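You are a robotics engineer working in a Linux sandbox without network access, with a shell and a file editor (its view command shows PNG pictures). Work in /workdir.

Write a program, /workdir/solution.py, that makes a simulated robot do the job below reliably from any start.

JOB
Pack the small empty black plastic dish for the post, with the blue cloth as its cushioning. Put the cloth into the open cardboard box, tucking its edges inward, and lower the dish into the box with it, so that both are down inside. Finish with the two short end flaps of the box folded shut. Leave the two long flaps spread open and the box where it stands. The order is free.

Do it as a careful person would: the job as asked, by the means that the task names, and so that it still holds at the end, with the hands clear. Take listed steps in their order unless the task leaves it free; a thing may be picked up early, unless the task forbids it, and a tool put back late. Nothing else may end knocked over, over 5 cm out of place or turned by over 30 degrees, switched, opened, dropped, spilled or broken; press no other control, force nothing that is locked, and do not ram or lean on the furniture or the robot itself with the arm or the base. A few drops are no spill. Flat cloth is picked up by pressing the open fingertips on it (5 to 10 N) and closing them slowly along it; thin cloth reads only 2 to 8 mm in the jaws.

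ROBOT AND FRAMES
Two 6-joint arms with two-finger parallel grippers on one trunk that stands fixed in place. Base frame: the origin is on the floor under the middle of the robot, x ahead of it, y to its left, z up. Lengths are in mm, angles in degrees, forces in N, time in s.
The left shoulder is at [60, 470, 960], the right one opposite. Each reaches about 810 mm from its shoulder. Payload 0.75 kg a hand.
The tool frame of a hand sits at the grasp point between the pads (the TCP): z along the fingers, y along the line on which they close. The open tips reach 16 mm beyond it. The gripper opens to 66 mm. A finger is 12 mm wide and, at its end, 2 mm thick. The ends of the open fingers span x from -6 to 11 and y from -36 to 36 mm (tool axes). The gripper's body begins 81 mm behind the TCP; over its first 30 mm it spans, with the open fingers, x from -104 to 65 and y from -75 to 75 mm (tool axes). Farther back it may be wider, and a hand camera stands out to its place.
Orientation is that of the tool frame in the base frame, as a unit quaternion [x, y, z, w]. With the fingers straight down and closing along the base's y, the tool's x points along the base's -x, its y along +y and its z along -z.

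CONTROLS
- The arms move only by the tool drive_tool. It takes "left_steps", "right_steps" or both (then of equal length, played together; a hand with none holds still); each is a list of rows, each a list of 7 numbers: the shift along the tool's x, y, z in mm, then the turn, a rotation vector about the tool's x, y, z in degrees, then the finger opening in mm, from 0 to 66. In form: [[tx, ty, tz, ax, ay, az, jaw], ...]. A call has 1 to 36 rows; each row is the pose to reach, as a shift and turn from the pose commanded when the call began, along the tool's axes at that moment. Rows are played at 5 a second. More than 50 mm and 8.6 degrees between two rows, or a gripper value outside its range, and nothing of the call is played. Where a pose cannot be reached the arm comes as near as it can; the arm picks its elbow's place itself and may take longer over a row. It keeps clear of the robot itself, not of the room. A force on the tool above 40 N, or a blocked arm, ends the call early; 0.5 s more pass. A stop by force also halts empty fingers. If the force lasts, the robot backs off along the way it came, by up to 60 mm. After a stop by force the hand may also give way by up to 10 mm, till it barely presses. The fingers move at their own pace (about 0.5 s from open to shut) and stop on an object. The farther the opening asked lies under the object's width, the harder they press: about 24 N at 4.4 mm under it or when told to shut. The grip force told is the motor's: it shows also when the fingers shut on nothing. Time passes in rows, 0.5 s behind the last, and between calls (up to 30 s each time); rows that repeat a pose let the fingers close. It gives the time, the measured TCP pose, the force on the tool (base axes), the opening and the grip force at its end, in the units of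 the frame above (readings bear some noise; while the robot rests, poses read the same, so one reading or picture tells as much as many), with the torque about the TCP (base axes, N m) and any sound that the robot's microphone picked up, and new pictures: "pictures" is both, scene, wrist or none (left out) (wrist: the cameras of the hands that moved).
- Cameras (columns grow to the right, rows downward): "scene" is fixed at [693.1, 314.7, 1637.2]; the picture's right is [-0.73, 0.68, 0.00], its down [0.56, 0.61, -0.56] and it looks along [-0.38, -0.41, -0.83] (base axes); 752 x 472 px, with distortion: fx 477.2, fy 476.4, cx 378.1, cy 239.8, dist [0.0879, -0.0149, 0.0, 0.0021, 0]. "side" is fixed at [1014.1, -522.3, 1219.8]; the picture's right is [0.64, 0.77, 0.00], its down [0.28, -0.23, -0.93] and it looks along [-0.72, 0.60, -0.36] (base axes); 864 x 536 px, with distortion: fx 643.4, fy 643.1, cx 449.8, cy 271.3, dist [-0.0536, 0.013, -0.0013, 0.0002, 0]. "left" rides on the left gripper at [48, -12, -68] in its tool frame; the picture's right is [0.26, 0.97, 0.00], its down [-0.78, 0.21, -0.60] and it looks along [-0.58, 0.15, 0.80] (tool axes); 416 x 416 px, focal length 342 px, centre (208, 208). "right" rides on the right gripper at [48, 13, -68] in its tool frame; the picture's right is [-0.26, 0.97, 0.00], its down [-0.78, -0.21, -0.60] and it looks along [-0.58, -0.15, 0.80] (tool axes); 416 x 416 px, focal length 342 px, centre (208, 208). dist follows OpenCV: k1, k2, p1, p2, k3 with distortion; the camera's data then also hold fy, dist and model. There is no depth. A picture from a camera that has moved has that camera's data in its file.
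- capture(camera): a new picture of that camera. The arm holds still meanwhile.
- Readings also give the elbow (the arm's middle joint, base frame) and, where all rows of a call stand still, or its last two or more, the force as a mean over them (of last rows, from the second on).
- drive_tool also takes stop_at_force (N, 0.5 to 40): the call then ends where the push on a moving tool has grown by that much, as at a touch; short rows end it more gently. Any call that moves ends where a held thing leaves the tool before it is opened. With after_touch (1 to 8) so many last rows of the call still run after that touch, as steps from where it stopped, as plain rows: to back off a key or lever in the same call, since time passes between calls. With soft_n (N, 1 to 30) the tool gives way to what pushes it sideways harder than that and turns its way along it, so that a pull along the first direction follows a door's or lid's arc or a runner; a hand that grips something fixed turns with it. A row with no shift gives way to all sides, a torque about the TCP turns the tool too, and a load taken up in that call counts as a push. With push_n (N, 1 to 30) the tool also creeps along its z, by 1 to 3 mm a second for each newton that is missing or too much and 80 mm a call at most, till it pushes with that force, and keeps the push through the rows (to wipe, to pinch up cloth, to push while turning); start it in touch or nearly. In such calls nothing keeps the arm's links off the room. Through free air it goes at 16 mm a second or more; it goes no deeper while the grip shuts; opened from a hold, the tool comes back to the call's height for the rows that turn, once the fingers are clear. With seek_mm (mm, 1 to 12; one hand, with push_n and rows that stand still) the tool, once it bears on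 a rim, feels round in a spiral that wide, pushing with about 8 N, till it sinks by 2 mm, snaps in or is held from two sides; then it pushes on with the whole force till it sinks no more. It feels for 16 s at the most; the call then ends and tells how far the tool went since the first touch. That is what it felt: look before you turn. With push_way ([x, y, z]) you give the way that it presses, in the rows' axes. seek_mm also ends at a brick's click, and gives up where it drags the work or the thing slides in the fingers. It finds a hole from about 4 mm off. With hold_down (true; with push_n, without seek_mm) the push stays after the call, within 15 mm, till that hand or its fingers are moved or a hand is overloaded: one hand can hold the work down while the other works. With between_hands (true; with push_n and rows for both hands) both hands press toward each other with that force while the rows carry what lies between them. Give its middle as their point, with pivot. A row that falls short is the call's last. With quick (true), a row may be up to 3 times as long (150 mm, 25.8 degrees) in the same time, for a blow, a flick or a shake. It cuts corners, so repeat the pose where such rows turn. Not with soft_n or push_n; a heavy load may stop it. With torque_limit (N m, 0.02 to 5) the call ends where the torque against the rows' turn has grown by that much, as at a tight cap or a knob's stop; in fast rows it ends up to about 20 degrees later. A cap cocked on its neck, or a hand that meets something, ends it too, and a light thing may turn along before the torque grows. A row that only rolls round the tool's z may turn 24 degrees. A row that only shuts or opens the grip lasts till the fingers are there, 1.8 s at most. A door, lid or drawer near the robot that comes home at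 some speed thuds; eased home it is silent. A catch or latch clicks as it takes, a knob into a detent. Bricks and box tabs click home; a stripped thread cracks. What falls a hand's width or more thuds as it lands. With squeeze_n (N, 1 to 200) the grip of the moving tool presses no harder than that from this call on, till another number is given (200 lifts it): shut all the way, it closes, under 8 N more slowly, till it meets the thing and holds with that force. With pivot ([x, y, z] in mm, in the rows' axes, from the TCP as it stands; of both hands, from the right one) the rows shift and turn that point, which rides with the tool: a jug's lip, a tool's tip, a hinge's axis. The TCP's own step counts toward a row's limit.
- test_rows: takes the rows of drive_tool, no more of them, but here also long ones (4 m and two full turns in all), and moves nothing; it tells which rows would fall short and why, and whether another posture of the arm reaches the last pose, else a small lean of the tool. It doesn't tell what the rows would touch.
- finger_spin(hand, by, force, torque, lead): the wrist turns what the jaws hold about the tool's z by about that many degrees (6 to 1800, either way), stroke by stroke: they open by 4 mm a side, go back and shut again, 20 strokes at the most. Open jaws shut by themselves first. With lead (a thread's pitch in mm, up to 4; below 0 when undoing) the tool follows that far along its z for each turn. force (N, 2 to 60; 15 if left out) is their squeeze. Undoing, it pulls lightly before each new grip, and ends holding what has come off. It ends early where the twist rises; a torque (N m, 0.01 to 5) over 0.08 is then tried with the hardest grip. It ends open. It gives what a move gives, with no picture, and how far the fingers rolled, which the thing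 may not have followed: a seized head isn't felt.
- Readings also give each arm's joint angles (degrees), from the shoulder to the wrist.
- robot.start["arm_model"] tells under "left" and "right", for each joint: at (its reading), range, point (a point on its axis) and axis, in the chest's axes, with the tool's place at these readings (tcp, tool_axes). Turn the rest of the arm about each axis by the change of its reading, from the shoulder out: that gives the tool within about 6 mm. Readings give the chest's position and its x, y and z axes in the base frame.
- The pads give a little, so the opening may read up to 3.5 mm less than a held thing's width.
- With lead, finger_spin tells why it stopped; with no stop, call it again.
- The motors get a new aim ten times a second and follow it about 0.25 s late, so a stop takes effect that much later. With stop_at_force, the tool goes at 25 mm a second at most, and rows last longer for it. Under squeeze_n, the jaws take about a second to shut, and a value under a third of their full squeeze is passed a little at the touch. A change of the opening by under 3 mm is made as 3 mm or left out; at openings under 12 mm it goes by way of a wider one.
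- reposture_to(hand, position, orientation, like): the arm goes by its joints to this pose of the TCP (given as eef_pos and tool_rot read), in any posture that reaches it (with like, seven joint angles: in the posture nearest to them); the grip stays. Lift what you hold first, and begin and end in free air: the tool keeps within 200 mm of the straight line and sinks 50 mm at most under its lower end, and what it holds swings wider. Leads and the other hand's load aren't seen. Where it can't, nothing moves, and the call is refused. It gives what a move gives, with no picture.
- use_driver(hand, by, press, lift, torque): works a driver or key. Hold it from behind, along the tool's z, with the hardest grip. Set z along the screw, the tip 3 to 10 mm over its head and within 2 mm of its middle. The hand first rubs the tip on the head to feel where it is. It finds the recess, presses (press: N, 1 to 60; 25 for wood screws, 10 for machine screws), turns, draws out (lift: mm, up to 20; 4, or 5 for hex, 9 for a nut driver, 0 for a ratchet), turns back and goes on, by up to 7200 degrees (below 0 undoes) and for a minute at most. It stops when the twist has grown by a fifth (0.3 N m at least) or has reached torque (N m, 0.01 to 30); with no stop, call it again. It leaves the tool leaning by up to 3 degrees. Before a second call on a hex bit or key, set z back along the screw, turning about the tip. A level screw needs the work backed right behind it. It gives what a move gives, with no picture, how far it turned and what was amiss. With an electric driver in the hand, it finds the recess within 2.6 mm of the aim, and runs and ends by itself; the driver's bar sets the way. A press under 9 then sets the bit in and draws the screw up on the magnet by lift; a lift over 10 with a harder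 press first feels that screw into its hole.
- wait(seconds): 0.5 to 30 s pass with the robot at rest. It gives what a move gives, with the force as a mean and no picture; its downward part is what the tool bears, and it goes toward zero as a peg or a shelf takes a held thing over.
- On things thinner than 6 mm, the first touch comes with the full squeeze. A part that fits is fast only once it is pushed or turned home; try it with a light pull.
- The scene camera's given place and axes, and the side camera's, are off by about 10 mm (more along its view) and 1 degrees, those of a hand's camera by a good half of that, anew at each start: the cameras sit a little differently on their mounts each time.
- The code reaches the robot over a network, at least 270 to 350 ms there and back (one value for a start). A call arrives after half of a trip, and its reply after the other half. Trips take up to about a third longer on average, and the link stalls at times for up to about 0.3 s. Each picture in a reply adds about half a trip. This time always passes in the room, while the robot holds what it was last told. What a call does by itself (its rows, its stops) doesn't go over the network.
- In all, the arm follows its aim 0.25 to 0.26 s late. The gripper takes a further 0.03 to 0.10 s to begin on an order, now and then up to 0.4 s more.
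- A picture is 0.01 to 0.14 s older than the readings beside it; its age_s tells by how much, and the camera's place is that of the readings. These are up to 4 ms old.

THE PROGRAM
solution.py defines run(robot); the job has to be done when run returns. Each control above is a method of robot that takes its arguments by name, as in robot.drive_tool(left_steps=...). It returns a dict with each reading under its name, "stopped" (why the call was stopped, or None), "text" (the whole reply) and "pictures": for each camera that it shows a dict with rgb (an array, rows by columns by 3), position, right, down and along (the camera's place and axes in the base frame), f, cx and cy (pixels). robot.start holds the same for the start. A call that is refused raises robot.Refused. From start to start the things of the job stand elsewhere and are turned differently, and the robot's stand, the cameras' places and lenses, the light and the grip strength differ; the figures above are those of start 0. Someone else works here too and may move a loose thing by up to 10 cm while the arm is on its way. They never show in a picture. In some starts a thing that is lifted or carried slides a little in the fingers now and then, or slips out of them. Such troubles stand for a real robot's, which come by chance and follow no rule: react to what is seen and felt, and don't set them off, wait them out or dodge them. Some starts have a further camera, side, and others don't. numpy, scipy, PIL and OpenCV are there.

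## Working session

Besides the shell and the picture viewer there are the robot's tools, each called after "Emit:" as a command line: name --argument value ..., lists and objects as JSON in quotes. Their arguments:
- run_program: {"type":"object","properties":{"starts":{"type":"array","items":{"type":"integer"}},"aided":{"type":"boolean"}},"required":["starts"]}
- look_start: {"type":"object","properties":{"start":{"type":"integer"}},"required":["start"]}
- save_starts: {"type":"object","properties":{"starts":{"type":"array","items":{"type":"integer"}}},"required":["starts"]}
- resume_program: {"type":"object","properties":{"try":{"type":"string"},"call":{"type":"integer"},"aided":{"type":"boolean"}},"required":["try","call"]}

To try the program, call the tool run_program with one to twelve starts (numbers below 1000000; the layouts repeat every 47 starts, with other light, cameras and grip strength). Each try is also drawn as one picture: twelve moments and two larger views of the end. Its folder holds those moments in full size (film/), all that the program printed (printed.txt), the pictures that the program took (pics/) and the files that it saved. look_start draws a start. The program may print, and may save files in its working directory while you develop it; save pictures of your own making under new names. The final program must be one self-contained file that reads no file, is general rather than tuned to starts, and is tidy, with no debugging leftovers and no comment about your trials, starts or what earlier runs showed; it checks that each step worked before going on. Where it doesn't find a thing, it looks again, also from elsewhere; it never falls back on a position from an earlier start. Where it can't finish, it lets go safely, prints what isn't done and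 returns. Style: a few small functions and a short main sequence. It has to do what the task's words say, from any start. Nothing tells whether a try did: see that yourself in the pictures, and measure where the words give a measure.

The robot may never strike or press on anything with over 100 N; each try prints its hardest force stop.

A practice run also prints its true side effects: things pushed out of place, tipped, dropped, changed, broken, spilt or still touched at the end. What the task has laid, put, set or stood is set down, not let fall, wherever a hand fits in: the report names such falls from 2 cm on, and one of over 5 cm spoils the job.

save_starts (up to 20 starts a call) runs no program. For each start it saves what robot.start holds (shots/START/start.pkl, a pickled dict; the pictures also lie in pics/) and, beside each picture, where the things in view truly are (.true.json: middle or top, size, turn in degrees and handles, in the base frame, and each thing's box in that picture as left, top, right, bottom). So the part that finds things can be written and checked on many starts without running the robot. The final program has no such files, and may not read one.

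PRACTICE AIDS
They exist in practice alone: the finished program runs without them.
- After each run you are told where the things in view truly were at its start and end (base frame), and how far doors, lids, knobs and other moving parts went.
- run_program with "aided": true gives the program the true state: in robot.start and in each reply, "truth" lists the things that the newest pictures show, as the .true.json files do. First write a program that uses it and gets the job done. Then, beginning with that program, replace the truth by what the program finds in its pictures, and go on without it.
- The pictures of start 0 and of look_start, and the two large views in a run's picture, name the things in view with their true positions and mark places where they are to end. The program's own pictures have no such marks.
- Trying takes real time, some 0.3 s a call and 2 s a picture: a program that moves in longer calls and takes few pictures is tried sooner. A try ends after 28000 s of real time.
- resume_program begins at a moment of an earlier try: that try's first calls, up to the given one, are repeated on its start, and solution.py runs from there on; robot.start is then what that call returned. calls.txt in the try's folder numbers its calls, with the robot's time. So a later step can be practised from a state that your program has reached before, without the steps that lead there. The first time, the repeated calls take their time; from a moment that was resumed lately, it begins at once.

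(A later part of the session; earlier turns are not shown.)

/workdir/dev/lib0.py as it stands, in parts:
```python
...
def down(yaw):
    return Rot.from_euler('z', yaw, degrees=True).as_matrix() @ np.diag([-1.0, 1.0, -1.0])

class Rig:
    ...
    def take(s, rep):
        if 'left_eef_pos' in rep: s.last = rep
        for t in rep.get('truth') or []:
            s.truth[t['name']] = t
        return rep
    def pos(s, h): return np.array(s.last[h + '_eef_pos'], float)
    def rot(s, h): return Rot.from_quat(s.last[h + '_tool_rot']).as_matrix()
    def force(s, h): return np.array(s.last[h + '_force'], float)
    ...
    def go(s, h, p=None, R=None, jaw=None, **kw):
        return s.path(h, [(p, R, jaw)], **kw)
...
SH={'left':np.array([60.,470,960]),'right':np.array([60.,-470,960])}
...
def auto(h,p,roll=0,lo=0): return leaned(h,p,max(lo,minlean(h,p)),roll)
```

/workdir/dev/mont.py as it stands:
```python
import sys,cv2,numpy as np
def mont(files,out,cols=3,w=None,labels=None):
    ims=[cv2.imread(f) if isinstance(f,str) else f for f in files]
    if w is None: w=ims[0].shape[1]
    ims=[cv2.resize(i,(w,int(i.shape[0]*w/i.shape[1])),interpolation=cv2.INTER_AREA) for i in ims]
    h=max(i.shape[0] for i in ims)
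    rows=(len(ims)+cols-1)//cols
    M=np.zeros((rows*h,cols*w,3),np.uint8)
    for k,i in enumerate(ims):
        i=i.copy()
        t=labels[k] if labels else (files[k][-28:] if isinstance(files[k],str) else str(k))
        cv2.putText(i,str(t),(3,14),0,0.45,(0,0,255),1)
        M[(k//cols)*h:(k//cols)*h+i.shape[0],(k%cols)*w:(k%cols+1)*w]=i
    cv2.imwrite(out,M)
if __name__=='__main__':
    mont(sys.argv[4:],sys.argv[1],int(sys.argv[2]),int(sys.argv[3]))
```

View /workdir/dev/m1.png

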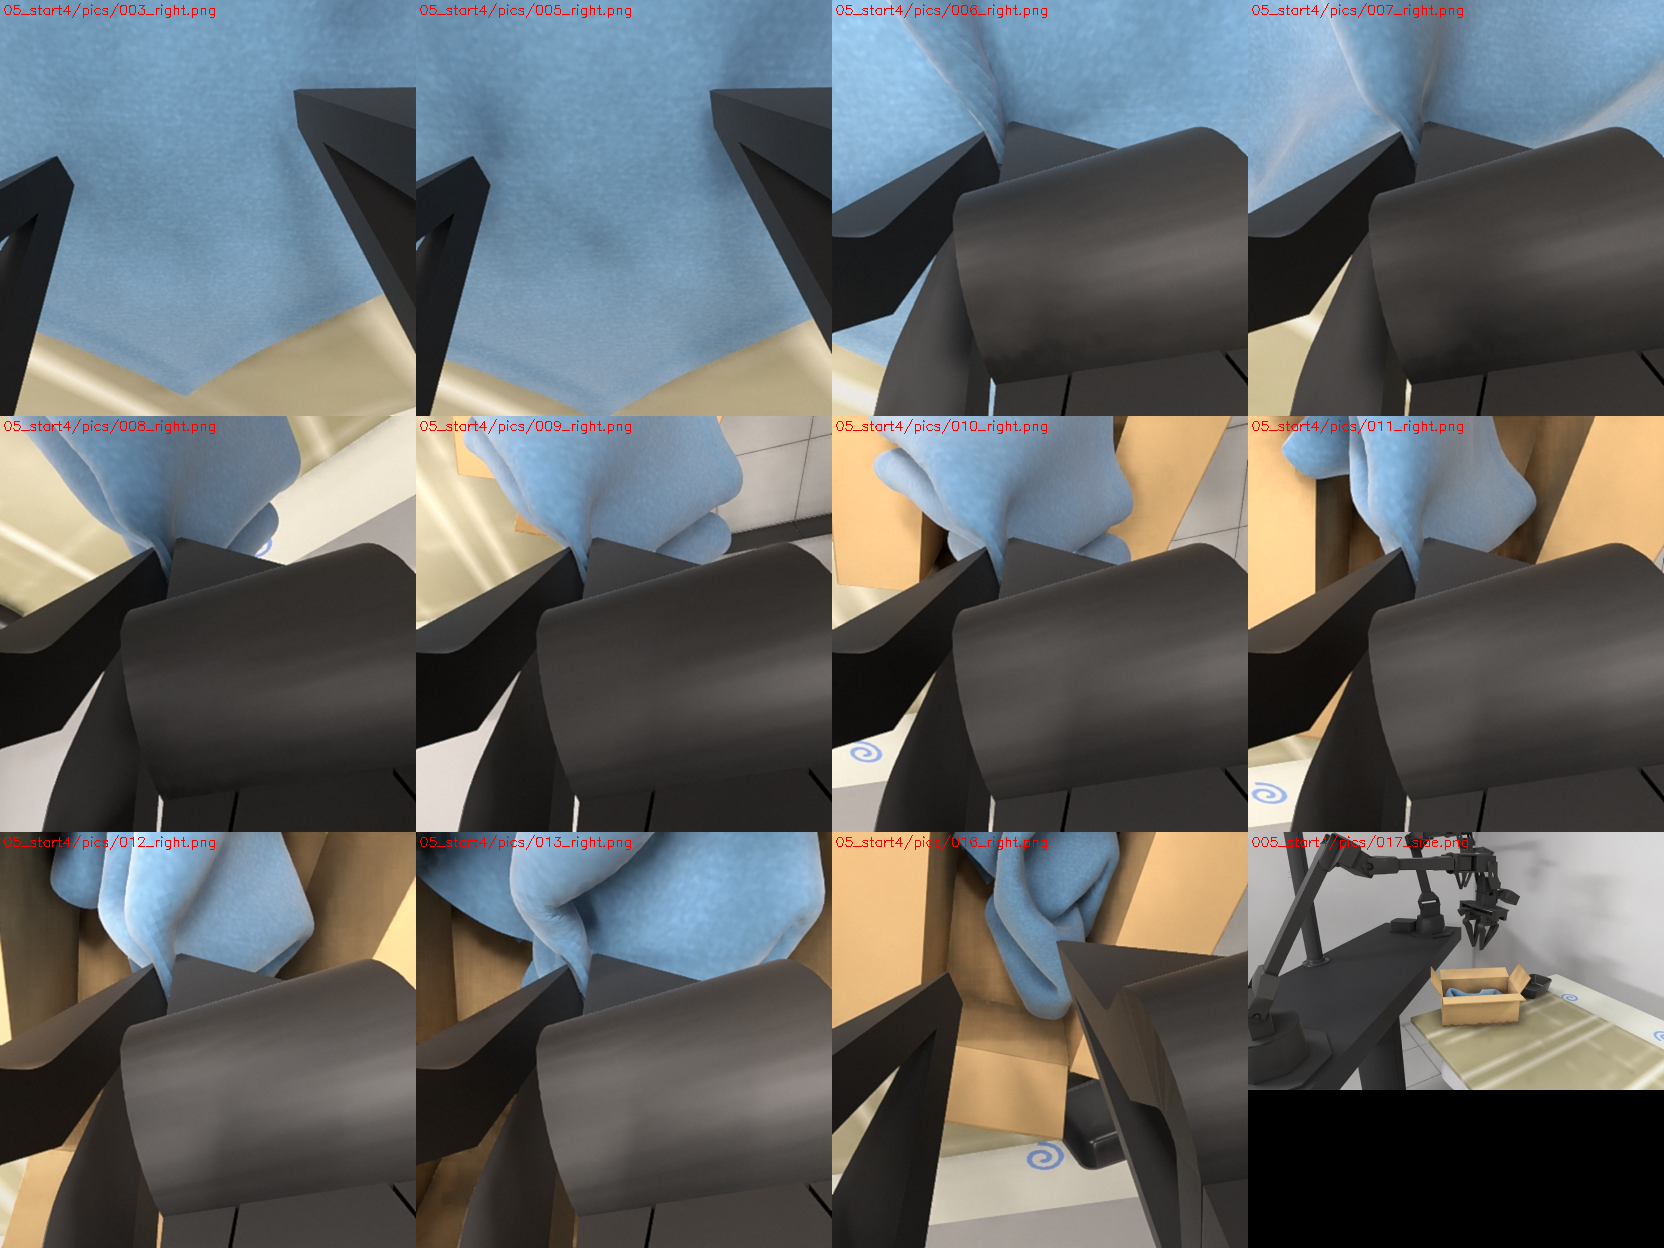

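```bash
cd /workdir; cat > dev/e2.py <<'E'
def run(robot):
    g = Rig(robot)
    box = g.truth['open cardboard box']; bc=np.array(box['centre']); tub=np.array(g.truth['small plastic tub']['centre'])
    log=[]
    for h,o,park in (('right','left',[250,380,1080]),('left','right',[250,-380,1080])):
        g.go(o,park,down(0))
        p=np.array([bc[0]-40,bc[1]+(-60 if h=='right' else 60),1050]); R=auto(h,p)
        t=time.time();rep=g.take(robot.reposture_to(hand=h,position=list(map(float,p)),orientation=list(map(float,Rot.from_matrix(R).as_quat()))))
        print('reposture',p,rep['text'],time.time()-t)
        cp,cR=p,R
        rad=(bc-SH[h]);rad[2]=0;rad/=np.linalg.norm(rad);tan=np.array([-rad[1],rad[0],0])
        def to(q,Q,step=40,pic='wrist',hold=0):
            nonlocal cp,cR
            q=np.array(q,float)
            w=Rot.from_matrix(cR.T@Q).as_rotvec(degrees=True)
            n=int(max(1,np.ceil(np.linalg.norm(q-cp)/step),np.ceil(np.linalg.norm(w)/8)))
            rows=[[*map(float,cR.T@(q-cp)*i/n),*map(float,w*i/n),66] for i in range(1,n+1)]
            rows+=[rows[-1]]*hold
            rep=g.take(robot.drive_tool(**{h+'_steps':rows},pictures=pic))
            cp,cR=q,Q
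            e=g.pos(h)-cp
            print(h,'cmd',cp,'err r,t,z',np.array([e@rad,e@tan,e[2]]),'rot',Rot.from_matrix(g.rot(h)@cR.T).as_rotvec(degrees=True),'F',np.array([g.force(h)@rad,g.force(h)@tan,g.force(h)[2]]),rep['stopped'],rep['t'])
            log.append(dict(h=h,cp=cp,cR=cR,rep=rep))
        b=np.array([bc[0],bc[1],0.])
        Z=np.array([0,0,1.])
        for dr,z,lean,roll in [(-80,1050,0,0),(-100,980,0,0),(-60,940,0,0),(0,940,0,0),(40,1000,-0,0),(-30,1000,0,60),(-30,1000,0,-60),(-120,1000,0,0),(-120,1000,20,0),(-60,1060,20,0),(-60,950,20,0),(-60,950,20,90),(-60,950,20,-90),(-60,950,0,0)]:
            q=b+rad*dr+Z*z
            to(q,auto(h,q,roll,lean))
        q=cp.copy();Q=cR
        for d in [Z*10,Z*20,Z*30,Z*25,Z*20,Z*15,Z*10,Z*5,Z*0,rad*5,rad*10,rad*15,rad*10,rad*5,rad*0,tan*5,tan*10,tan*5,tan*0]:
            to(q+d,Q,pic='none')
        to(q+Z*80,Q,pic='none',hold=5);to(q,Q,pic='none',hold=5)
        to(q+Z*80,Q,pic='none',step=5);to(q,Q,pic='none',step=5)
        to(q+Z*80,Q,pic='none')
    pickle.dump(log,open('log.pkl','wb'))
E
cat dev/lib0.py dev/e2.py > solution.py
```

```text
(no output)
```

Emit:
run_program --starts '[4,7]' --aided true

```text
start 4: the program ran to its end; ended at 143 s after 80 calls; force stops 0; side effects: none; picture: runs/006_start4/film.png
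truly, at the start (base frame, mm): wiping cloth middle [573.0, -250.0, 764.0], its own corners [[558.0, -59.0, 764.0], [388.0, -256.0, 765.0], [585.0, -430.0, 764.0], [755.0, -234.0, 765.0]], 100% lying open; box top [386.0, -85.0, 767.0], turned -161.0 degrees; small plastic tub middle [542.0, 96.0, 780.0], turned -29.0 degrees; left box flap middle [495.0, -47.0, 870.0], turned to -30.0 degrees (shut 90.0, open -12.0); right box flap middle [277.0, -123.0, 870.0], turned to -30.0 degrees (shut 90.0, open -12.0); front box flap middle [359.0, -8.0, 854.0], turned to -80.0 degrees (shut 90.0, open -12.0); rear box flap middle [413.0, -162.0, 854.0], turned to -80.0 degrees (shut 90.0, open -12.0); open cardboard box middle [386.0, -85.0, 804.0], turned -161.0 degrees
truly, at the end (base frame, mm): wiping cloth middle [573.0, -250.0, 764.0], its own corners [[558.0, -59.0, 764.0], [388.0, -256.0, 765.0], [585.0, -430.0, 764.0], [755.0, -234.0, 765.0]], 100% lying open; box top [386.0, -85.0, 767.0], turned -161.0 degrees; small plastic tub middle [542.0, 96.0, 780.0], turned -29.0 degrees; left box flap middle [495.0, -47.0, 870.0], turned to -30.0 degrees (shut 90.0, open -12.0); right box flap middle [277.0, -123.0, 870.0], turned to -30.0 degrees (shut 90.0, open -12.0); front box flap middle [359.0, -8.0, 854.0], turned to -80.0 degrees (shut 90.0, open -12.0); rear box flap middle [413.0, -162.0, 854.0], turned to -80.0 degrees (shut 90.0, open -12.0); open cardboard box middle [386.0, -85.0, 804.0], turned -161.0 degrees
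truly, parts that move: left box flap turns from 90 (shut) to -12 (open) degrees: -30 at the start, -30 to -30 on the way, -30 at the end; right box flap turns from 90 (shut) to -12 (open) degrees: -30 at the start, -30 to -30 on the way, -30 at the end; front box flap turns from 90 (shut) to -12 (open) degrees: -80 at the start, -80 to -80 on the way, -80 at the end; rear box flap turns from 90 (shut) to -12 (open) degrees: -80 at the start, -80 to -80 on the way, -80 at the end
 -6.6] None 110.2
left cmd [355.6 -33.3 970. ] err r,t,z [ -2.7   0.8 -10.2] rot [0.8 0.6 0.1] F [-30.5   0.   -6.9] None 111.2
left cmd [355.6 -33.3 980. ] err r,t,z [-2.3  0.8 -9. ] rot [0.7 0.5 0. ] F [-31.6   0.3  -8.2] None 112.3
left cmd [355.6 -33.3 975. ] err r,t,z [-1.   0.7 -4.7] rot [0.3 0.3 0. ] F [6.4 1.1 7.7] None 113.3
left cmd [355.6 -33.3 970. ] err r,t,z [-1.   0.7 -6.8] rot [0.6 0.4 0. ] F [9.4 0.8 5.8] None 114.3
left cmd [355.6 -33.3 965. ] err r,t,z [-1.5  0.7 -9.3] rot [0.8 0.6 0. ] F [11.2 -0.5  6.5] None 115.4
left cmd [355.6 -33.3 960. ] err r,t,z [-0.8  0.5 -8.5] rot [0.7 0.5 0. ] F [11.   0.4  6.6] None 116.5
left cmd [355.6 -33.3 955. ] err r,t,z [ -1.8   0.5 -10.1] rot [0.8 0.6 0. ] F [11.6  0.2  5.6] None 117.5
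left cmd [355.6 -33.3 950. ] err r,t,z [-1.4  0.7 -7.8] rot [0.8 0.4 0. ] F [ 9.5 -0.2  6.1] None 118.5
left cmd [358.1 -37.6 950. ] err r,t,z [-3.3  0.5 -8.4] rot [0.9 0.5 0. ] F [-31.7  -0.3  -5. ] None 119.5
left cmd [360.7 -41.9 950. ] err r,t,z [-3.4  0.3 -9.4] rot [0.9 0.5 0. ] F [-32.8   0.2  -6.4] None 120.5
left cmd [363.2 -46.2 950. ] err r,t,z [-2.6  0.3 -9. ] rot [0.9 0.5 0. ] F [-33.1   0.2  -6.8] None 121.6
left cmd [360.7 -41.9 950. ] err r,t,z [ -2.7   0.2 -28.1] rot [ 2.5  1.5 -0. ] F [18.6  0.6  0.2] None 122.8
left cmd [358.1 -37.6 950. ] err r,t,z [ -2.    0.1 -31.6] rot [ 2.7  1.7 -0. ] F [36.8  1.2  2.9] None 123.8
left cmd [355.6 -33.3 950. ] err r,t,z [ -1.8   0.1 -31.5] rot [ 2.7  1.6 -0. ] F [35.7  0.1  2.2] None 124.8
left cmd [359.9 -30.7 950. ] err r,t,z [ -2.   -2.2 -31.2] rot [ 2.7  1.4 -0. ] F [23.4 -0.1 -1.7] None 125.9
left cmd [364.2 -28.2 950. ] err r,t,z [ -2.6  -1.6 -31.3] rot [2.7 1.5 0.1] F [35.1 -0.5  2.1] None 126.9
left cmd [359.9 -30.7 950. ] err r,t,z [ -2.8   2.9 -31.1] rot [2.7 1.5 0.1] F [32.5  1.1  2.2] None 128.0
left cmd [355.6 -33.3 950. ] err r,t,z [ -2.8   2.1 -30.8] rot [ 2.7  1.4 -0. ] F [13.5  1.2 -4. ] None 129.0
left cmd [ 355.6  -33.3 1030. ] err r,t,z [ -0.7   1.8 -14.2] rot [0.5 0.2 0. ] F [-13.9  -1.   -1.3] None 130.2
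left cmd [355.6 -33.3 950. ] err r,t,z [ -4.5   1.5 -38.5] rot [ 2.8  1.5 -0. ] F [32.9  1.8  0.7] None 132.7
left cmd [ 355.6  -33.3 1030. ] err r,t,z [ -1.6   0.7 -15.4] rot [0.7 0.3 0. ] F [-15.6  -0.3  -3.4] None 136.9
left cmd [355.6 -33.3 950. ] err r,t,z [ -3.1   0.4 -36.7] rot [ 2.6  1.4 -0. ] F [33.7  0.9  2.7] None 140.9
left cmd [ 355.6  -33.3 1030. ] err r,t,z [ -1.1   0.3 -15.1] rot [0.5 0.2 0. ] F [-16.3  -0.1  -3.6] None 142.4

start 7: the program ran to its end; ended at 144 s after 80 calls; force stops 0; side effects: none; picture: runs/006_start7/film.png
truly, at the start (base frame, mm): wiping cloth middle [573.0, -179.0, 764.0], its own corners [[558.0, 12.0, 764.0], [388.0, -186.0, 765.0], [585.0, -360.0, 764.0], [755.0, -163.0, 765.0]], 100% lying open; box top [389.0, -35.0, 767.0], turned -135.0 degrees; small plastic tub middle [499.0, 139.0, 780.0], turned -23.0 degrees; left box flap middle [471.0, 47.0, 870.0], turned to -30.0 degrees (shut 90.0, open -12.0); right box flap middle [307.0, -117.0, 870.0], turned to -30.0 degrees (shut 90.0, open -12.0); front box flap middle [331.0, 23.0, 854.0], turned to -80.0 degrees (shut 90.0, open -12.0); rear box flap middle [447.0, -93.0, 854.0], turned to -80.0 degrees (shut 90.0, open -12.0); open cardboard box middle [389.0, -35.0, 804.0], turned -135.0 degrees
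truly, at the end (base frame, mm): wiping cloth middle [573.0, -179.0, 764.0], its own corners [[558.0, 12.0, 764.0], [388.0, -186.0, 765.0], [585.0, -360.0, 764.0], [755.0, -163.0, 765.0]], 100% lying open; box top [389.0, -35.0, 767.0], turned -135.0 degrees; small plastic tub middle [499.0, 139.0, 780.0], turned -23.0 degrees; left box flap middle [471.0, 47.0, 870.0], turned to -30.0 degrees (shut 90.0, open -12.0); right box flap middle [307.0, -117.0, 870.0], turned to -30.0 degrees (shut 90.0, open -12.0); front box flap middle [331.0, 23.0, 854.0], turned to -80.0 degrees (shut 90.0, open -12.0); rear box flap middle [447.0, -93.0, 854.0], turned to -80.0 degrees (shut 90.0, open -12.0); open cardboard box middle [389.0, -35.0, 804.0], turned -135.0 degrees
truly, parts that move: left box flap turns from 90 (shut) to -12 (open) degrees: -30 at the start, -30 to -30 on the way, -30 at the end; right box flap turns from 90 (shut) to -12 (open) degrees: -30 at the start, -30 to -30 on the way, -30 at the end; front box flap turns from 90 (shut) to -12 (open) degrees: -80 at the start, -80 to -80 on the way, -80 at the end; rear box flap turns from 90 (shut) to -12 (open) degrees: -80 at the start, -80 to -80 on the way, -80 at the end
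0. ] err r,t,z [-1.9  1.  -8.1] rot [0.7 0.5 0. ] F [-26.5  -0.2  -5.5] None 111.6
left cmd [356.2  15.3 980. ] err r,t,z [-1.4  0.8 -9.4] rot [0.7 0.6 0. ] F [-27.7   0.   -7.5] None 112.7
left cmd [356.2  15.3 975. ] err r,t,z [ 0.4  0.8 -4.9] rot [ 0.5  0.5 -0.1] F [ 4.1 -0.8  6.5] None 113.8
left cmd [356.2  15.3 970. ] err r,t,z [ 0.6  0.8 -5.7] rot [ 0.6  0.6 -0.1] F [6.7 0.3 6.3] None 114.8
left cmd [356.2  15.3 965. ] err r,t,z [ -0.3   0.9 -10. ] rot [ 1.   0.7 -0.1] F [11.1  0.   6.4] None 115.9
left cmd [356.2  15.3 960. ] err r,t,z [ -0.3   0.6 -10.9] rot [ 1.1  0.8 -0.1] F [12.7 -0.5  5.5] None 117.0
left cmd [356.2  15.3 955. ] err r,t,z [ -0.9   0.8 -12.4] rot [ 1.3  0.9 -0.1] F [14.4  1.2  5.6] None 118.0
left cmd [356.2  15.3 950. ] err r,t,z [ -1.6   0.6 -13.7] rot [ 1.4  1.1 -0.1] F [15.7  0.7  4.4] None 119.2
left cmd [359.   11.1 950. ] err r,t,z [-1.9  0.9 -7.8] rot [ 0.7  0.5 -0.1] F [-26.6  -0.8  -5. ] None 120.3
left cmd [361.7   6.9 950. ] err r,t,z [-1.7  1.  -7.8] rot [ 0.7  0.6 -0.1] F [-27.5  -0.   -5.6] None 121.3
left cmd [364.4   2.7 950. ] err r,t,z [-2.2  0.9 -7.7] rot [ 0.7  0.6 -0.1] F [-29.4  -0.6  -6.4] None 122.4
left cmd [361.7   6.9 950. ] err r,t,z [ -1.1   0.9 -22.3] rot [ 2.1  1.5 -0.1] F [26.7  0.4  2.8] None 123.4
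left cmd [359.   11.1 950. ] err r,t,z [ -1.5   0.8 -27.1] rot [ 2.5  1.7 -0.1] F [30.7  0.5  2. ] None 124.5
left cmd [356.2  15.3 950. ] err r,t,z [ -1.5   0.5 -26.5] rot [ 2.5  1.7 -0.1] F [30.4  0.1  2.3] None 125.6
left cmd [360.4  18.  950. ] err r,t,z [ -1.9  -1.8 -26.5] rot [ 2.5  1.7 -0.2] F [21.4 -0.2  0.4] None 126.6
left cmd [364.6  20.7 950. ] err r,t,z [ -2.2  -1.9 -26.3] rot [ 2.4  1.8 -0.1] F [14.3  0.7 -1.6] None 127.7
left cmd [360.4  18.  950. ] err r,t,z [ -1.8   1.3 -26. ] rot [ 2.4  1.8 -0.1] F [24.6  0.4  1. ] None 128.7
left cmd [356.2  15.3 950. ] err r,t,z [ -1.7   1.6 -26.1] rot [ 2.4  1.7 -0.2] F [24.7  1.2  1.6] None 129.9
left cmd [ 356.2   15.3 1030. ] err r,t,z [-1.3  1.7 -6.9] rot [ 0.7  0.5 -0.2] F [-17.3   0.7  -4.5] None 132.2
left cmd [356.2  15.3 950. ] err r,t,z [ -2.5   1.1 -26.5] rot [ 2.5  1.7 -0.2] F [29.1  0.3  1. ] None 134.4
left cmd [ 356.2   15.3 1030. ] err r,t,z [-0.2  1.2 -8.1] rot [ 0.7  0.5 -0.2] F [-14.7   0.1  -3.6] None 138.5
left cmd [356.2  15.3 950. ] err r,t,z [ -2.1   1.  -26.6] rot [ 2.5  1.9 -0.2] F [30.2  0.6  1.7] None 142.7
left cmd [ 356.2   15.3 1030. ] err r,t,z [-0.7  0.5 -7.9] rot [ 0.9  0.7 -0.1] F [-10.7   0.9  -1. ] None 144.1
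```

```bash
cd /workdir; ls runs/006_start4 . ; cat runs/006_start4/printed.txt | cut -c1-200 | head -120; python3 dev/mont.py dev/m1.png 5 380 $(ls runs/006_start4/pics/*_right.png | head -15)
```

```text
.:
dev
pics
runs
shots
solution.py
start0

runs/006_start4:
calls.txt
film
film.png
log.pkl
pics
printed.txt
solution.py
 ->[ 250  380 1080] left t=2.3 pos=[ 252.6  377.5 1079.6] z=[  0.1  -0.3 -57.3] F=[ 9.5 -7.3  5.7] open=66.0 grip=0.0 stop=None real=2.1
reposture [ 346. -145. 1050.] t: 3.9
left_eef_pos: [251.6, 379.4, 1079.7]
left_tool_rot: [-0.001, 1.0, -0.003, 0.0]
left_force: [10.5, -5.5, 5.5]
left_torque: [-0.03, -0.26, -0.01]
left_opening: 66.0
left_grasp_force: 0.1
left_joint angles: [24.9, -27.8, 0.0, 112.8, 0.4, 94.9, 25.0]
left_elbow: [-19.1, 507.1, 1252.9]
right_eef_pos: [344.3, -148.1, 1043.7]
right_tool_rot: [-0.408, 0.913, -0.004, -0.011]
right_force: [-11.7, -14.2, -6.7]
right_torque: [-0.19, 0.3, -0.02]
right_opening: 66.0
right_grasp_force: 0.0
right_joint angles: [48.5, 14.8, 0.0, 73.6, 0.1, 92.9, 0.3]
right_elbow: [148.9, -369.9, 1234.9]
chest position: [-0.0, -0.1, 959.9]
chest axes: [[1.0, 0.0, 0.0], [0.0, 1.0, 0.0], [0.0, 0.0, 1.0]] 1.3853743076324463
right cmd [ 334.3 -146.1 1050. ] err r,t,z [  2.6  -1.3 -13.1] rot [-1.6  1.3 -0.2] F [18.1  0.5  7.8] None 4.9
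right cmd [ 321.4 -161.3  980. ] err r,t,z [  1.1  -0.2 -14. ] rot [-1.9  1.5 -0. ] F [19.2 -0.8  1.7] None 6.3
right cmd [ 347.2 -130.8  940. ] err r,t,z [-6.6 -0.  -6. ] rot [-1.1  1.  -0. ] F [-17.3  -1.   -1.9] None 7.7
right cmd [386. -85. 940.] err r,t,z [-4.8 -0.2 -7.8] rot [-0.8  0.7 -0. ] F [-22.3  -0.6  -4.3] None 9.0
right cmd [ 411.8  -54.5 1000. ] err r,t,z [-2.2 -0.7 -9.9] rot [-0.7  0.6 -0.2] F [-28.9  -0.7  -8.8] None 10.4
right cmd [ 366.6 -107.9 1000. ] err r,t,z [  1.1   0.1 -19.1] rot [-1.8  1.3  0.6] F [25.   1.   4.2] None 13.0
right cmd [ 366.6 -107.9 1000. ] err r,t,z [ -0.6   0.3 -19.1] rot [-1.9  1.6 -0.4] F [ 8.2  0.7 -0.7] None 17.0
right cmd [ 308.5 -176.6 1000. ] err r,t,z [  2.    0.1 -12. ] rot [-1.7  1.4  0.3] F [16.8  1.   3.6] None 19.6
right cmd [ 308.5 -176.6 1000. ] err r,t,z [  0.8   0.1 -10.4] rot [-1.6  1.4  0.2] F [15.9  0.7  3.2] None 21.2
right cmd [ 347.2 -130.8 1060. ] err r,t,z [-3.7 -0.5 -7.7] rot [-0.6  0.7  0.2] F [-15.7  -1.   -8.1] None 22.8
right cmd [ 347.2 -130.8  950. ] err r,t,z [-0.6  0.3 -0.3] rot [-0.2  0.3  0.2] F [ 3.2 -1.2  6.4] None 24.4
right cmd [ 347.2 -130.8  950. ] err r,t,z [-0.5 -0.2 -3.2] rot [-0.4  0.4 -0.1] F [-2.7 -0.1  2.5] None 28.0
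right cmd [ 347.2 -130.8  950. ] err r,t,z [-1.5 -0.6 -4.6] rot [-0.6  0.5 -0.3] F [-0.7 -0.4  1.3] None 33.7
right cmd [ 347.2 -130.8  950. ] err r,t,z [-3.3  0.1 -6.9] rot [-0.8  0.4  0.6] F [-18.7   0.6  -4.2] None 37.1
right cmd [ 347.2 -130.8  960. ] err r,t,z [ -2.7   0.1 -10.2] rot [-1.2  0.9  0.3] F [-15.6   0.4  -6.1] None 38.4
right cmd [ 347.2 -130.8  970. ] err r,t,z [ -3.1   0.1 -13.9] rot [-1.6  1.2  0.2] F [-11.9   0.3  -7.1] None 39.4
right cmd [ 347.2 -130.8  980. ] err r,t,z [ -2.9   0.2 -17. ] rot [-1.8  1.4  0.2] F [-8.9  0.7 -7.9] None 40.4
right cmd [ 347.2 -130.8  975. ] err r,t,z [ -1.7   0.2 -11.7] rot [-1.6  1.2  0.3] F [ 1.7  0.3 -0.7] None 41.4
right cmd [ 347.2 -130.8  970. ] err r,t,z [ 0.2 -0.2 -7.6] rot [-1.1  0.8  0.3] F [12.1  1.3  5.4] None 42.5
right cmd [ 347.2 -130.8  965. ] err r,t,z [-0.4  0.3 -7.1] rot [-1.   0.7  0.3] F [11.2 -0.5  5.4] None 43.6
right cmd [ 347.2 -130.8  960. ] err r,t,z [-0.2  0.2 -5. ] rot [-0.8  0.6  0.3] F [ 8.7 -0.2  5.6] None 44.6
right cmd [ 347.2 -130.8  955. ] err r,t,z [ 0.1  0.  -3. ] rot [-0.5  0.5  0.3] F [ 7.1 -0.3  6.5] None 45.6
right cmd [ 347.2 -130.8  950. ] err r,t,z [-0.6  0.2 -2.1] rot [-0.4  0.4  0.3] F [ 6.5 -0.4  7.1] None 46.7
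right cmd [ 350.5 -127.   950. ] err r,t,z [-4.   0.1 -5.8] rot [-0.8  0.6  0.3] F [-19.2   0.6  -4.5] None 47.7
right cmd [ 353.7 -123.2  950. ] err r,t,z [-3.8  0.1 -6.2] rot [-0.8  0.6  0.3] F [-19.5   0.5  -4.5] None 48.7
right cmd [ 356.9 -119.3  950. ] err r,t,z [-4.   0.2 -6.8] rot [-0.8  0.6  0.3] F [-19.6  -0.4  -4.6] None 49.8
right cmd [ 353.7 -123.2  950. ] err r,t,z [-0.1  0.  -8.4] rot [-1.   0.8  0.3] F [11.8  0.3  4.3] None 50.9
right cmd [ 350.5 -127.   950. ] err r,t,z [ -0.6  -0.1 -15.9] rot [-1.7  1.5  0.3] F [19.5  0.4  1.1] None 51.9
right cmd [ 347.2 -130.8  950. ] err r,t,z [ -0.9   0.  -17.2] rot [-1.9  1.6  0.3] F [20.4  0.1  1.4] None 53.0
right cmd [ 343.4 -127.6  950. ] err r,t,z [ -1.3  -1.8 -17.3] rot [-1.9  1.6  0.2] F [21.2 -0.3  1.1] None 54.0
right cmd [ 339.6 -124.3  950. ] err r,t,z [ -1.5  -1.6 -17.3] rot [-2.   1.6  0.2] F [11.8 -0.3 -2.3] None 55.1
right cmd [ 343.4 -127.6  950. ] err r,t,z [ -1.5   0.9 -17.3] rot [-1.9  1.5  0.1] F [11.5  1.3 -2.2] None 56.1
right cmd [ 347.2 -130.8  950. ] err r,t,z [ -1.5   0.7 -16.9] rot [-1.9  1.5  0.1] F [13.2  0.3 -2.5] None 57.1
right cmd [ 347.2 -130.8 1030. ] err r,t,z [ -0.2   0.  -20.9] rot [-2.3  1.9  0.1] F [-2.9  0.2 -9.1] None 59.4
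right cmd [ 347.2 -130.8  950. ] err r,t,z [ 0.1  0.3 -0.6] rot [-0.2  0.3  0.1] F [4.4 0.4 7.1] None 61.6
right cmd [ 347.2 -130.8 1030. ] err r,t,z [ -0.1  -0.3 -21.6] rot [-2.3  1.9 -0. ] F [-2.9 -0.4 -9.2] None 65.6
right cmd [ 347.2 -130.8  950. ] err r,t,z [ 0.1  0.1 -1.4] rot [-0.2  0.3  0.1] F [ 4.5 -0.7  7.2] None 69.8
right cmd [ 347.2 -130.8 1030. ] err r,t,z [ -0.2  -0.3 -23.7] rot [-2.3  1.9 -0. ] F [-3.   0.5 -8.7] None 71.0
 ->[ 250 -380 1080] right t=73.2 pos=[ 250.8 -379.7 1087.7] z=[  1.5   2.1 -57.2] F=[9.1 4.9 7.2] open=66.0 grip=0.1 stop=None real=2.3
reposture [ 346.  -25. 1050.] t: 75.5
left_eef_pos: [345.9, -22.1, 1041.8]
left_tool_rot: [0.492, 0.857, -0.077, 0.131]
left_force: [-13.1, 22.7, -10.2]
left_torque: [0.03, 0.14, 0.03]
left_opening: 66.0
left_grasp_force: 0.1
left_joint angles: [59.8, 33.2, 0.0, 46.4, 0.2, 82.9, 0.0]
left_elbow: [168.1, 284.8, 1177.9]
right_eef_pos: [249.9, -381.2, 1087.2]
right_tool_rot: [-0.003, 1.0, 0.017, 0.012]
right_force: [6.9, 5.5, 4.1]
right_torque: [0.05, -0.31, -0.05]
right_opening: 66.0
right_grasp_force: 0.0
right_joint angles: [23.9, -29.4, 0.0, 112.4, 1.3, 94.9, 23.7]
right_elbow: [-26.9, -509.1, 1250.8]
chest position: [-0.0, -0.1, 959.9]
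chest axes: [[1.0, 0.0, 0.0], [0.0, 1.0, 0.0], [0.0, 0.0, 1.0]] 2.1445152759552
left cmd [ 345.5  -16.  1050. ] err r,t,z [ 0.3 -1.4 -9.7] rot [ 1.   0.5 -0.2] F [-16.   -0.7  -6.3] None 76.6
left cmd [335.4   1.2 980. ] err r,t,z [-1.4 -0.9 -6.4] rot [ 0.7  0.4 -0. ] F [-29.6  -1.   -8.1] None 78.0
left cmd [355.6 -33.3 940. ] err r,t,z [-1.8 -0.8 -3.5] rot [ 0.8  0.6 -0.1] F [-7.1 -1.3  2.7] None 79.4
left cmd [386. -85. 940.] err r,t,z [-2.9 -0.2 -6.5] rot [ 0.9  0.4 -0.1] F [0.1 0.8 3.2] None 81.0
left cmd [ 406.3 -119.5 1000. ] err r,t,z [ -1.6  -0.9 -42.1] rot [ 3.4  2.1 -0.3] F [22.1 -0.  -1.1] None 82.6
left cmd [ 370.8  -59.1 1000. ] err r,t,z [  0.    1.1 -36.8] rot [3.  2.1 0.3] F [ 9.3  0.7 -6.2] None 85.2
left cmd [ 370.8  -59.1 1000. ] err r,t,z [  0.4   0.5 -31.9] rot [ 2.8  1.4 -0.6] F [27.8 -0.1  1.3] None 89.1
left cmd [ 325.2   18.5 1000. ] err r,t,z [  2.1   1.6 -25.6] rot [2.  1.5 0.6] F [31.1  0.5  4.1] None 92.0
left cmd [ 325.2   18.5 1000. ] err r,t,z [  0.5   1.3 -23.5] rot [2.5 1.5 0.2] F [22.5  1.5  2.1] None 93.5
left cmd [ 355.6  -33.3 1060. ] err r,t,z [-2.6  0.7 -9.6] rot [0.9 0.5 0.2] F [-26.8   0.1  -9.3] None 95.1
left cmd [355.6 -33.3 950. ] err r,t,z [-1.5  0.2 -3.3] rot [0.4 0.3 0.2] F [3.1 0.  6.1] None 96.7
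left cmd [355.6 -33.3 950. ] err r,t,z [-1.6  0.4 -7.6] rot [0.7 0.4 0. ] F [ 4.8 -0.4  4.9] None 100.1
left cmd [355.6 -33.3 950. ] err r,t,z [-1.8  0.1 -8.1] rot [1.  0.5 0. ] F [-11.8  -0.1  -0.3] None 105.7
left cmd [355.6 -33.3 950. ] err r,t,z [-2.2  1.3 -8. ] rot [0.7 0.7 0.3] F [-25.8   0.5  -4.5] None 109.0
left cmd [355.6 -33.3 960. ] err r,t,z [ -2.7   1.  -10.6] rot [0.9 0.6 0.2] F [-28.9   0.7  -6.6] None 110.2
left cmd [355.6 -33.3 970. ] err r,t,z [ -2.7   0.8 -10.2] rot [0.8 0.6 0.1] F [-30.5   0.   -6.9] None 111.2
left cmd [355.6 -33.3 980. ] err r,t,z [-2.3  0.8 -9. ] rot [0.7 0.5 0. ] F [-31.6   0.3  -8.2] None 112.3
left cmd [355.6 -33.3 975. ] err r,t,z [-1.   0.7 -4.7] rot [0.3 0.3 0. ] F [6.4 1.1 7.7] None 113.3
left cmd [355.6 -33.3 970. ] err r,t,z [-1.   0.7 -6.8] rot [0.6 0.4 0. ] F [9.4 0.8 5.8] None 114.3
left cmd [355.6 -33.3 965. ] err r,t,z [-1.5  0.7 -9.3] rot [0.8 0.6 0. ] F [11.2 -0.5  6.5] None 115.4
left cmd [355.6 -33.3 960. ] err r,t,z [-0.8  0.5 -8.5] rot [0.7 0.5 0. ] F [11.   0.4  6.6] None 116.5
left cmd [355.6 -33.3 955. ] err r,t,z [ -1.8   0.5 -10.1] rot [0.8 0.6 0. ] F [11.6  0.2  5.6] None 117.5
left cmd [355.6 -33.3 950. ] err r,t,z [-1.4  0.7 -7.8] rot [0.8 0.4 0. ] F [ 9.5 -0.2  6.1] None 118.5
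left cmd [358.1 -37.6 950. ] err r,t,z [-3.3  0.5 -8.4] rot [0.9 0.5 0. ] F [-31.7  -0.3  -5. ] None 119.5
left cmd [360.7 -41.9 950. ] err r,t,z [-3.4  0.3 -9.4] rot [0.9 0.5 0. ] F [-32.8   0.2  -6.4] None 120.5
left cmd [363.2 -46.2 950. ] err r,t,z [-2.6  0.3 -9. ] rot [0.9 0.5 0. ] F [-33.1   0.2  -6.8] None 121.6
left cmd [360.7 -41.9 950. ] err r,t,z [ -2.7   0.2 -28.1] rot [ 2.5  1.5 -0. ] F [18.6  0.6  0.2] None 122.8
left cmd [358.1 -37.6 950. ] err r,t,z [ -2.    0.1 -31.6] rot [ 2.7  1.7 -0. ] F [36.8  1.2  2.9] None 123.8
left cmd [355.6 -33.3 950. ] err r,t,z [ -1.8   0.1 -31.5] rot [ 2.7  1.6 -0. ] F [35.7  0.1  2.2] None 124.8
left cmd [359.9 -30.7 950. ] err r,t,z [ -2.   -2.2 -31.2] rot [ 2.7  1.4 -0. ] F [23.4 -0.1 -1.7] None 125.9
left cmd [364.2 -28.2 950. ] err r,t,z [ -2.6  -1.6 -31.3] rot [2.7 1.5 0.1] F [35.1 -0.5  2.1] None 126.9
left cmd [359.9 -30.7 950. ] err r,t,z [ -2.8   2.9 -31.1] rot [2.7 1.5 0.1] F [32.5  1.1  2.2] None 128.0
left cmd [355.6 -33.3 950. ] err r,t,z [ -2.8   2.1 -30.8] rot [ 2.7  1.4 -0. ] F [13.5  1.2 -4. ] None 129.0
left cmd [ 355.6  -33.3 1030. ] err r,t,z [ -0.7   1.8 -14.2] rot [0.5 0.2 0. ] F [-13.9  -1.   -1.3] None 130.2
left cmd [355.6 -33.3 950. ] err r,t,z [ -4.5   1.5 -38.5] rot [ 2.8  1.5 -0. ] F [32.9  1.8  0.7] None 132.7
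left cmd [ 355.6  -33.3 1030. ] err r,t,z [ -1.6   0.7 -15.4] rot [0.7 0.3 0. ] F [-15.6  -0.3  -3.4] None 136.9
left cmd [355.6 -33.3 950. ] err r,t,z [ -3.1   0.4 -36.7] rot [ 2.6  1.4 -0. ] F [33.7  0.9  2.7] None 140.9
left cmd [ 355.6  -33.3 1030. ] err r,t,z [ -1.1   0.3 -15.1] rot [0.5 0.2 0. ] F [-16.3  -0.1  -3.6] None 142.4
```

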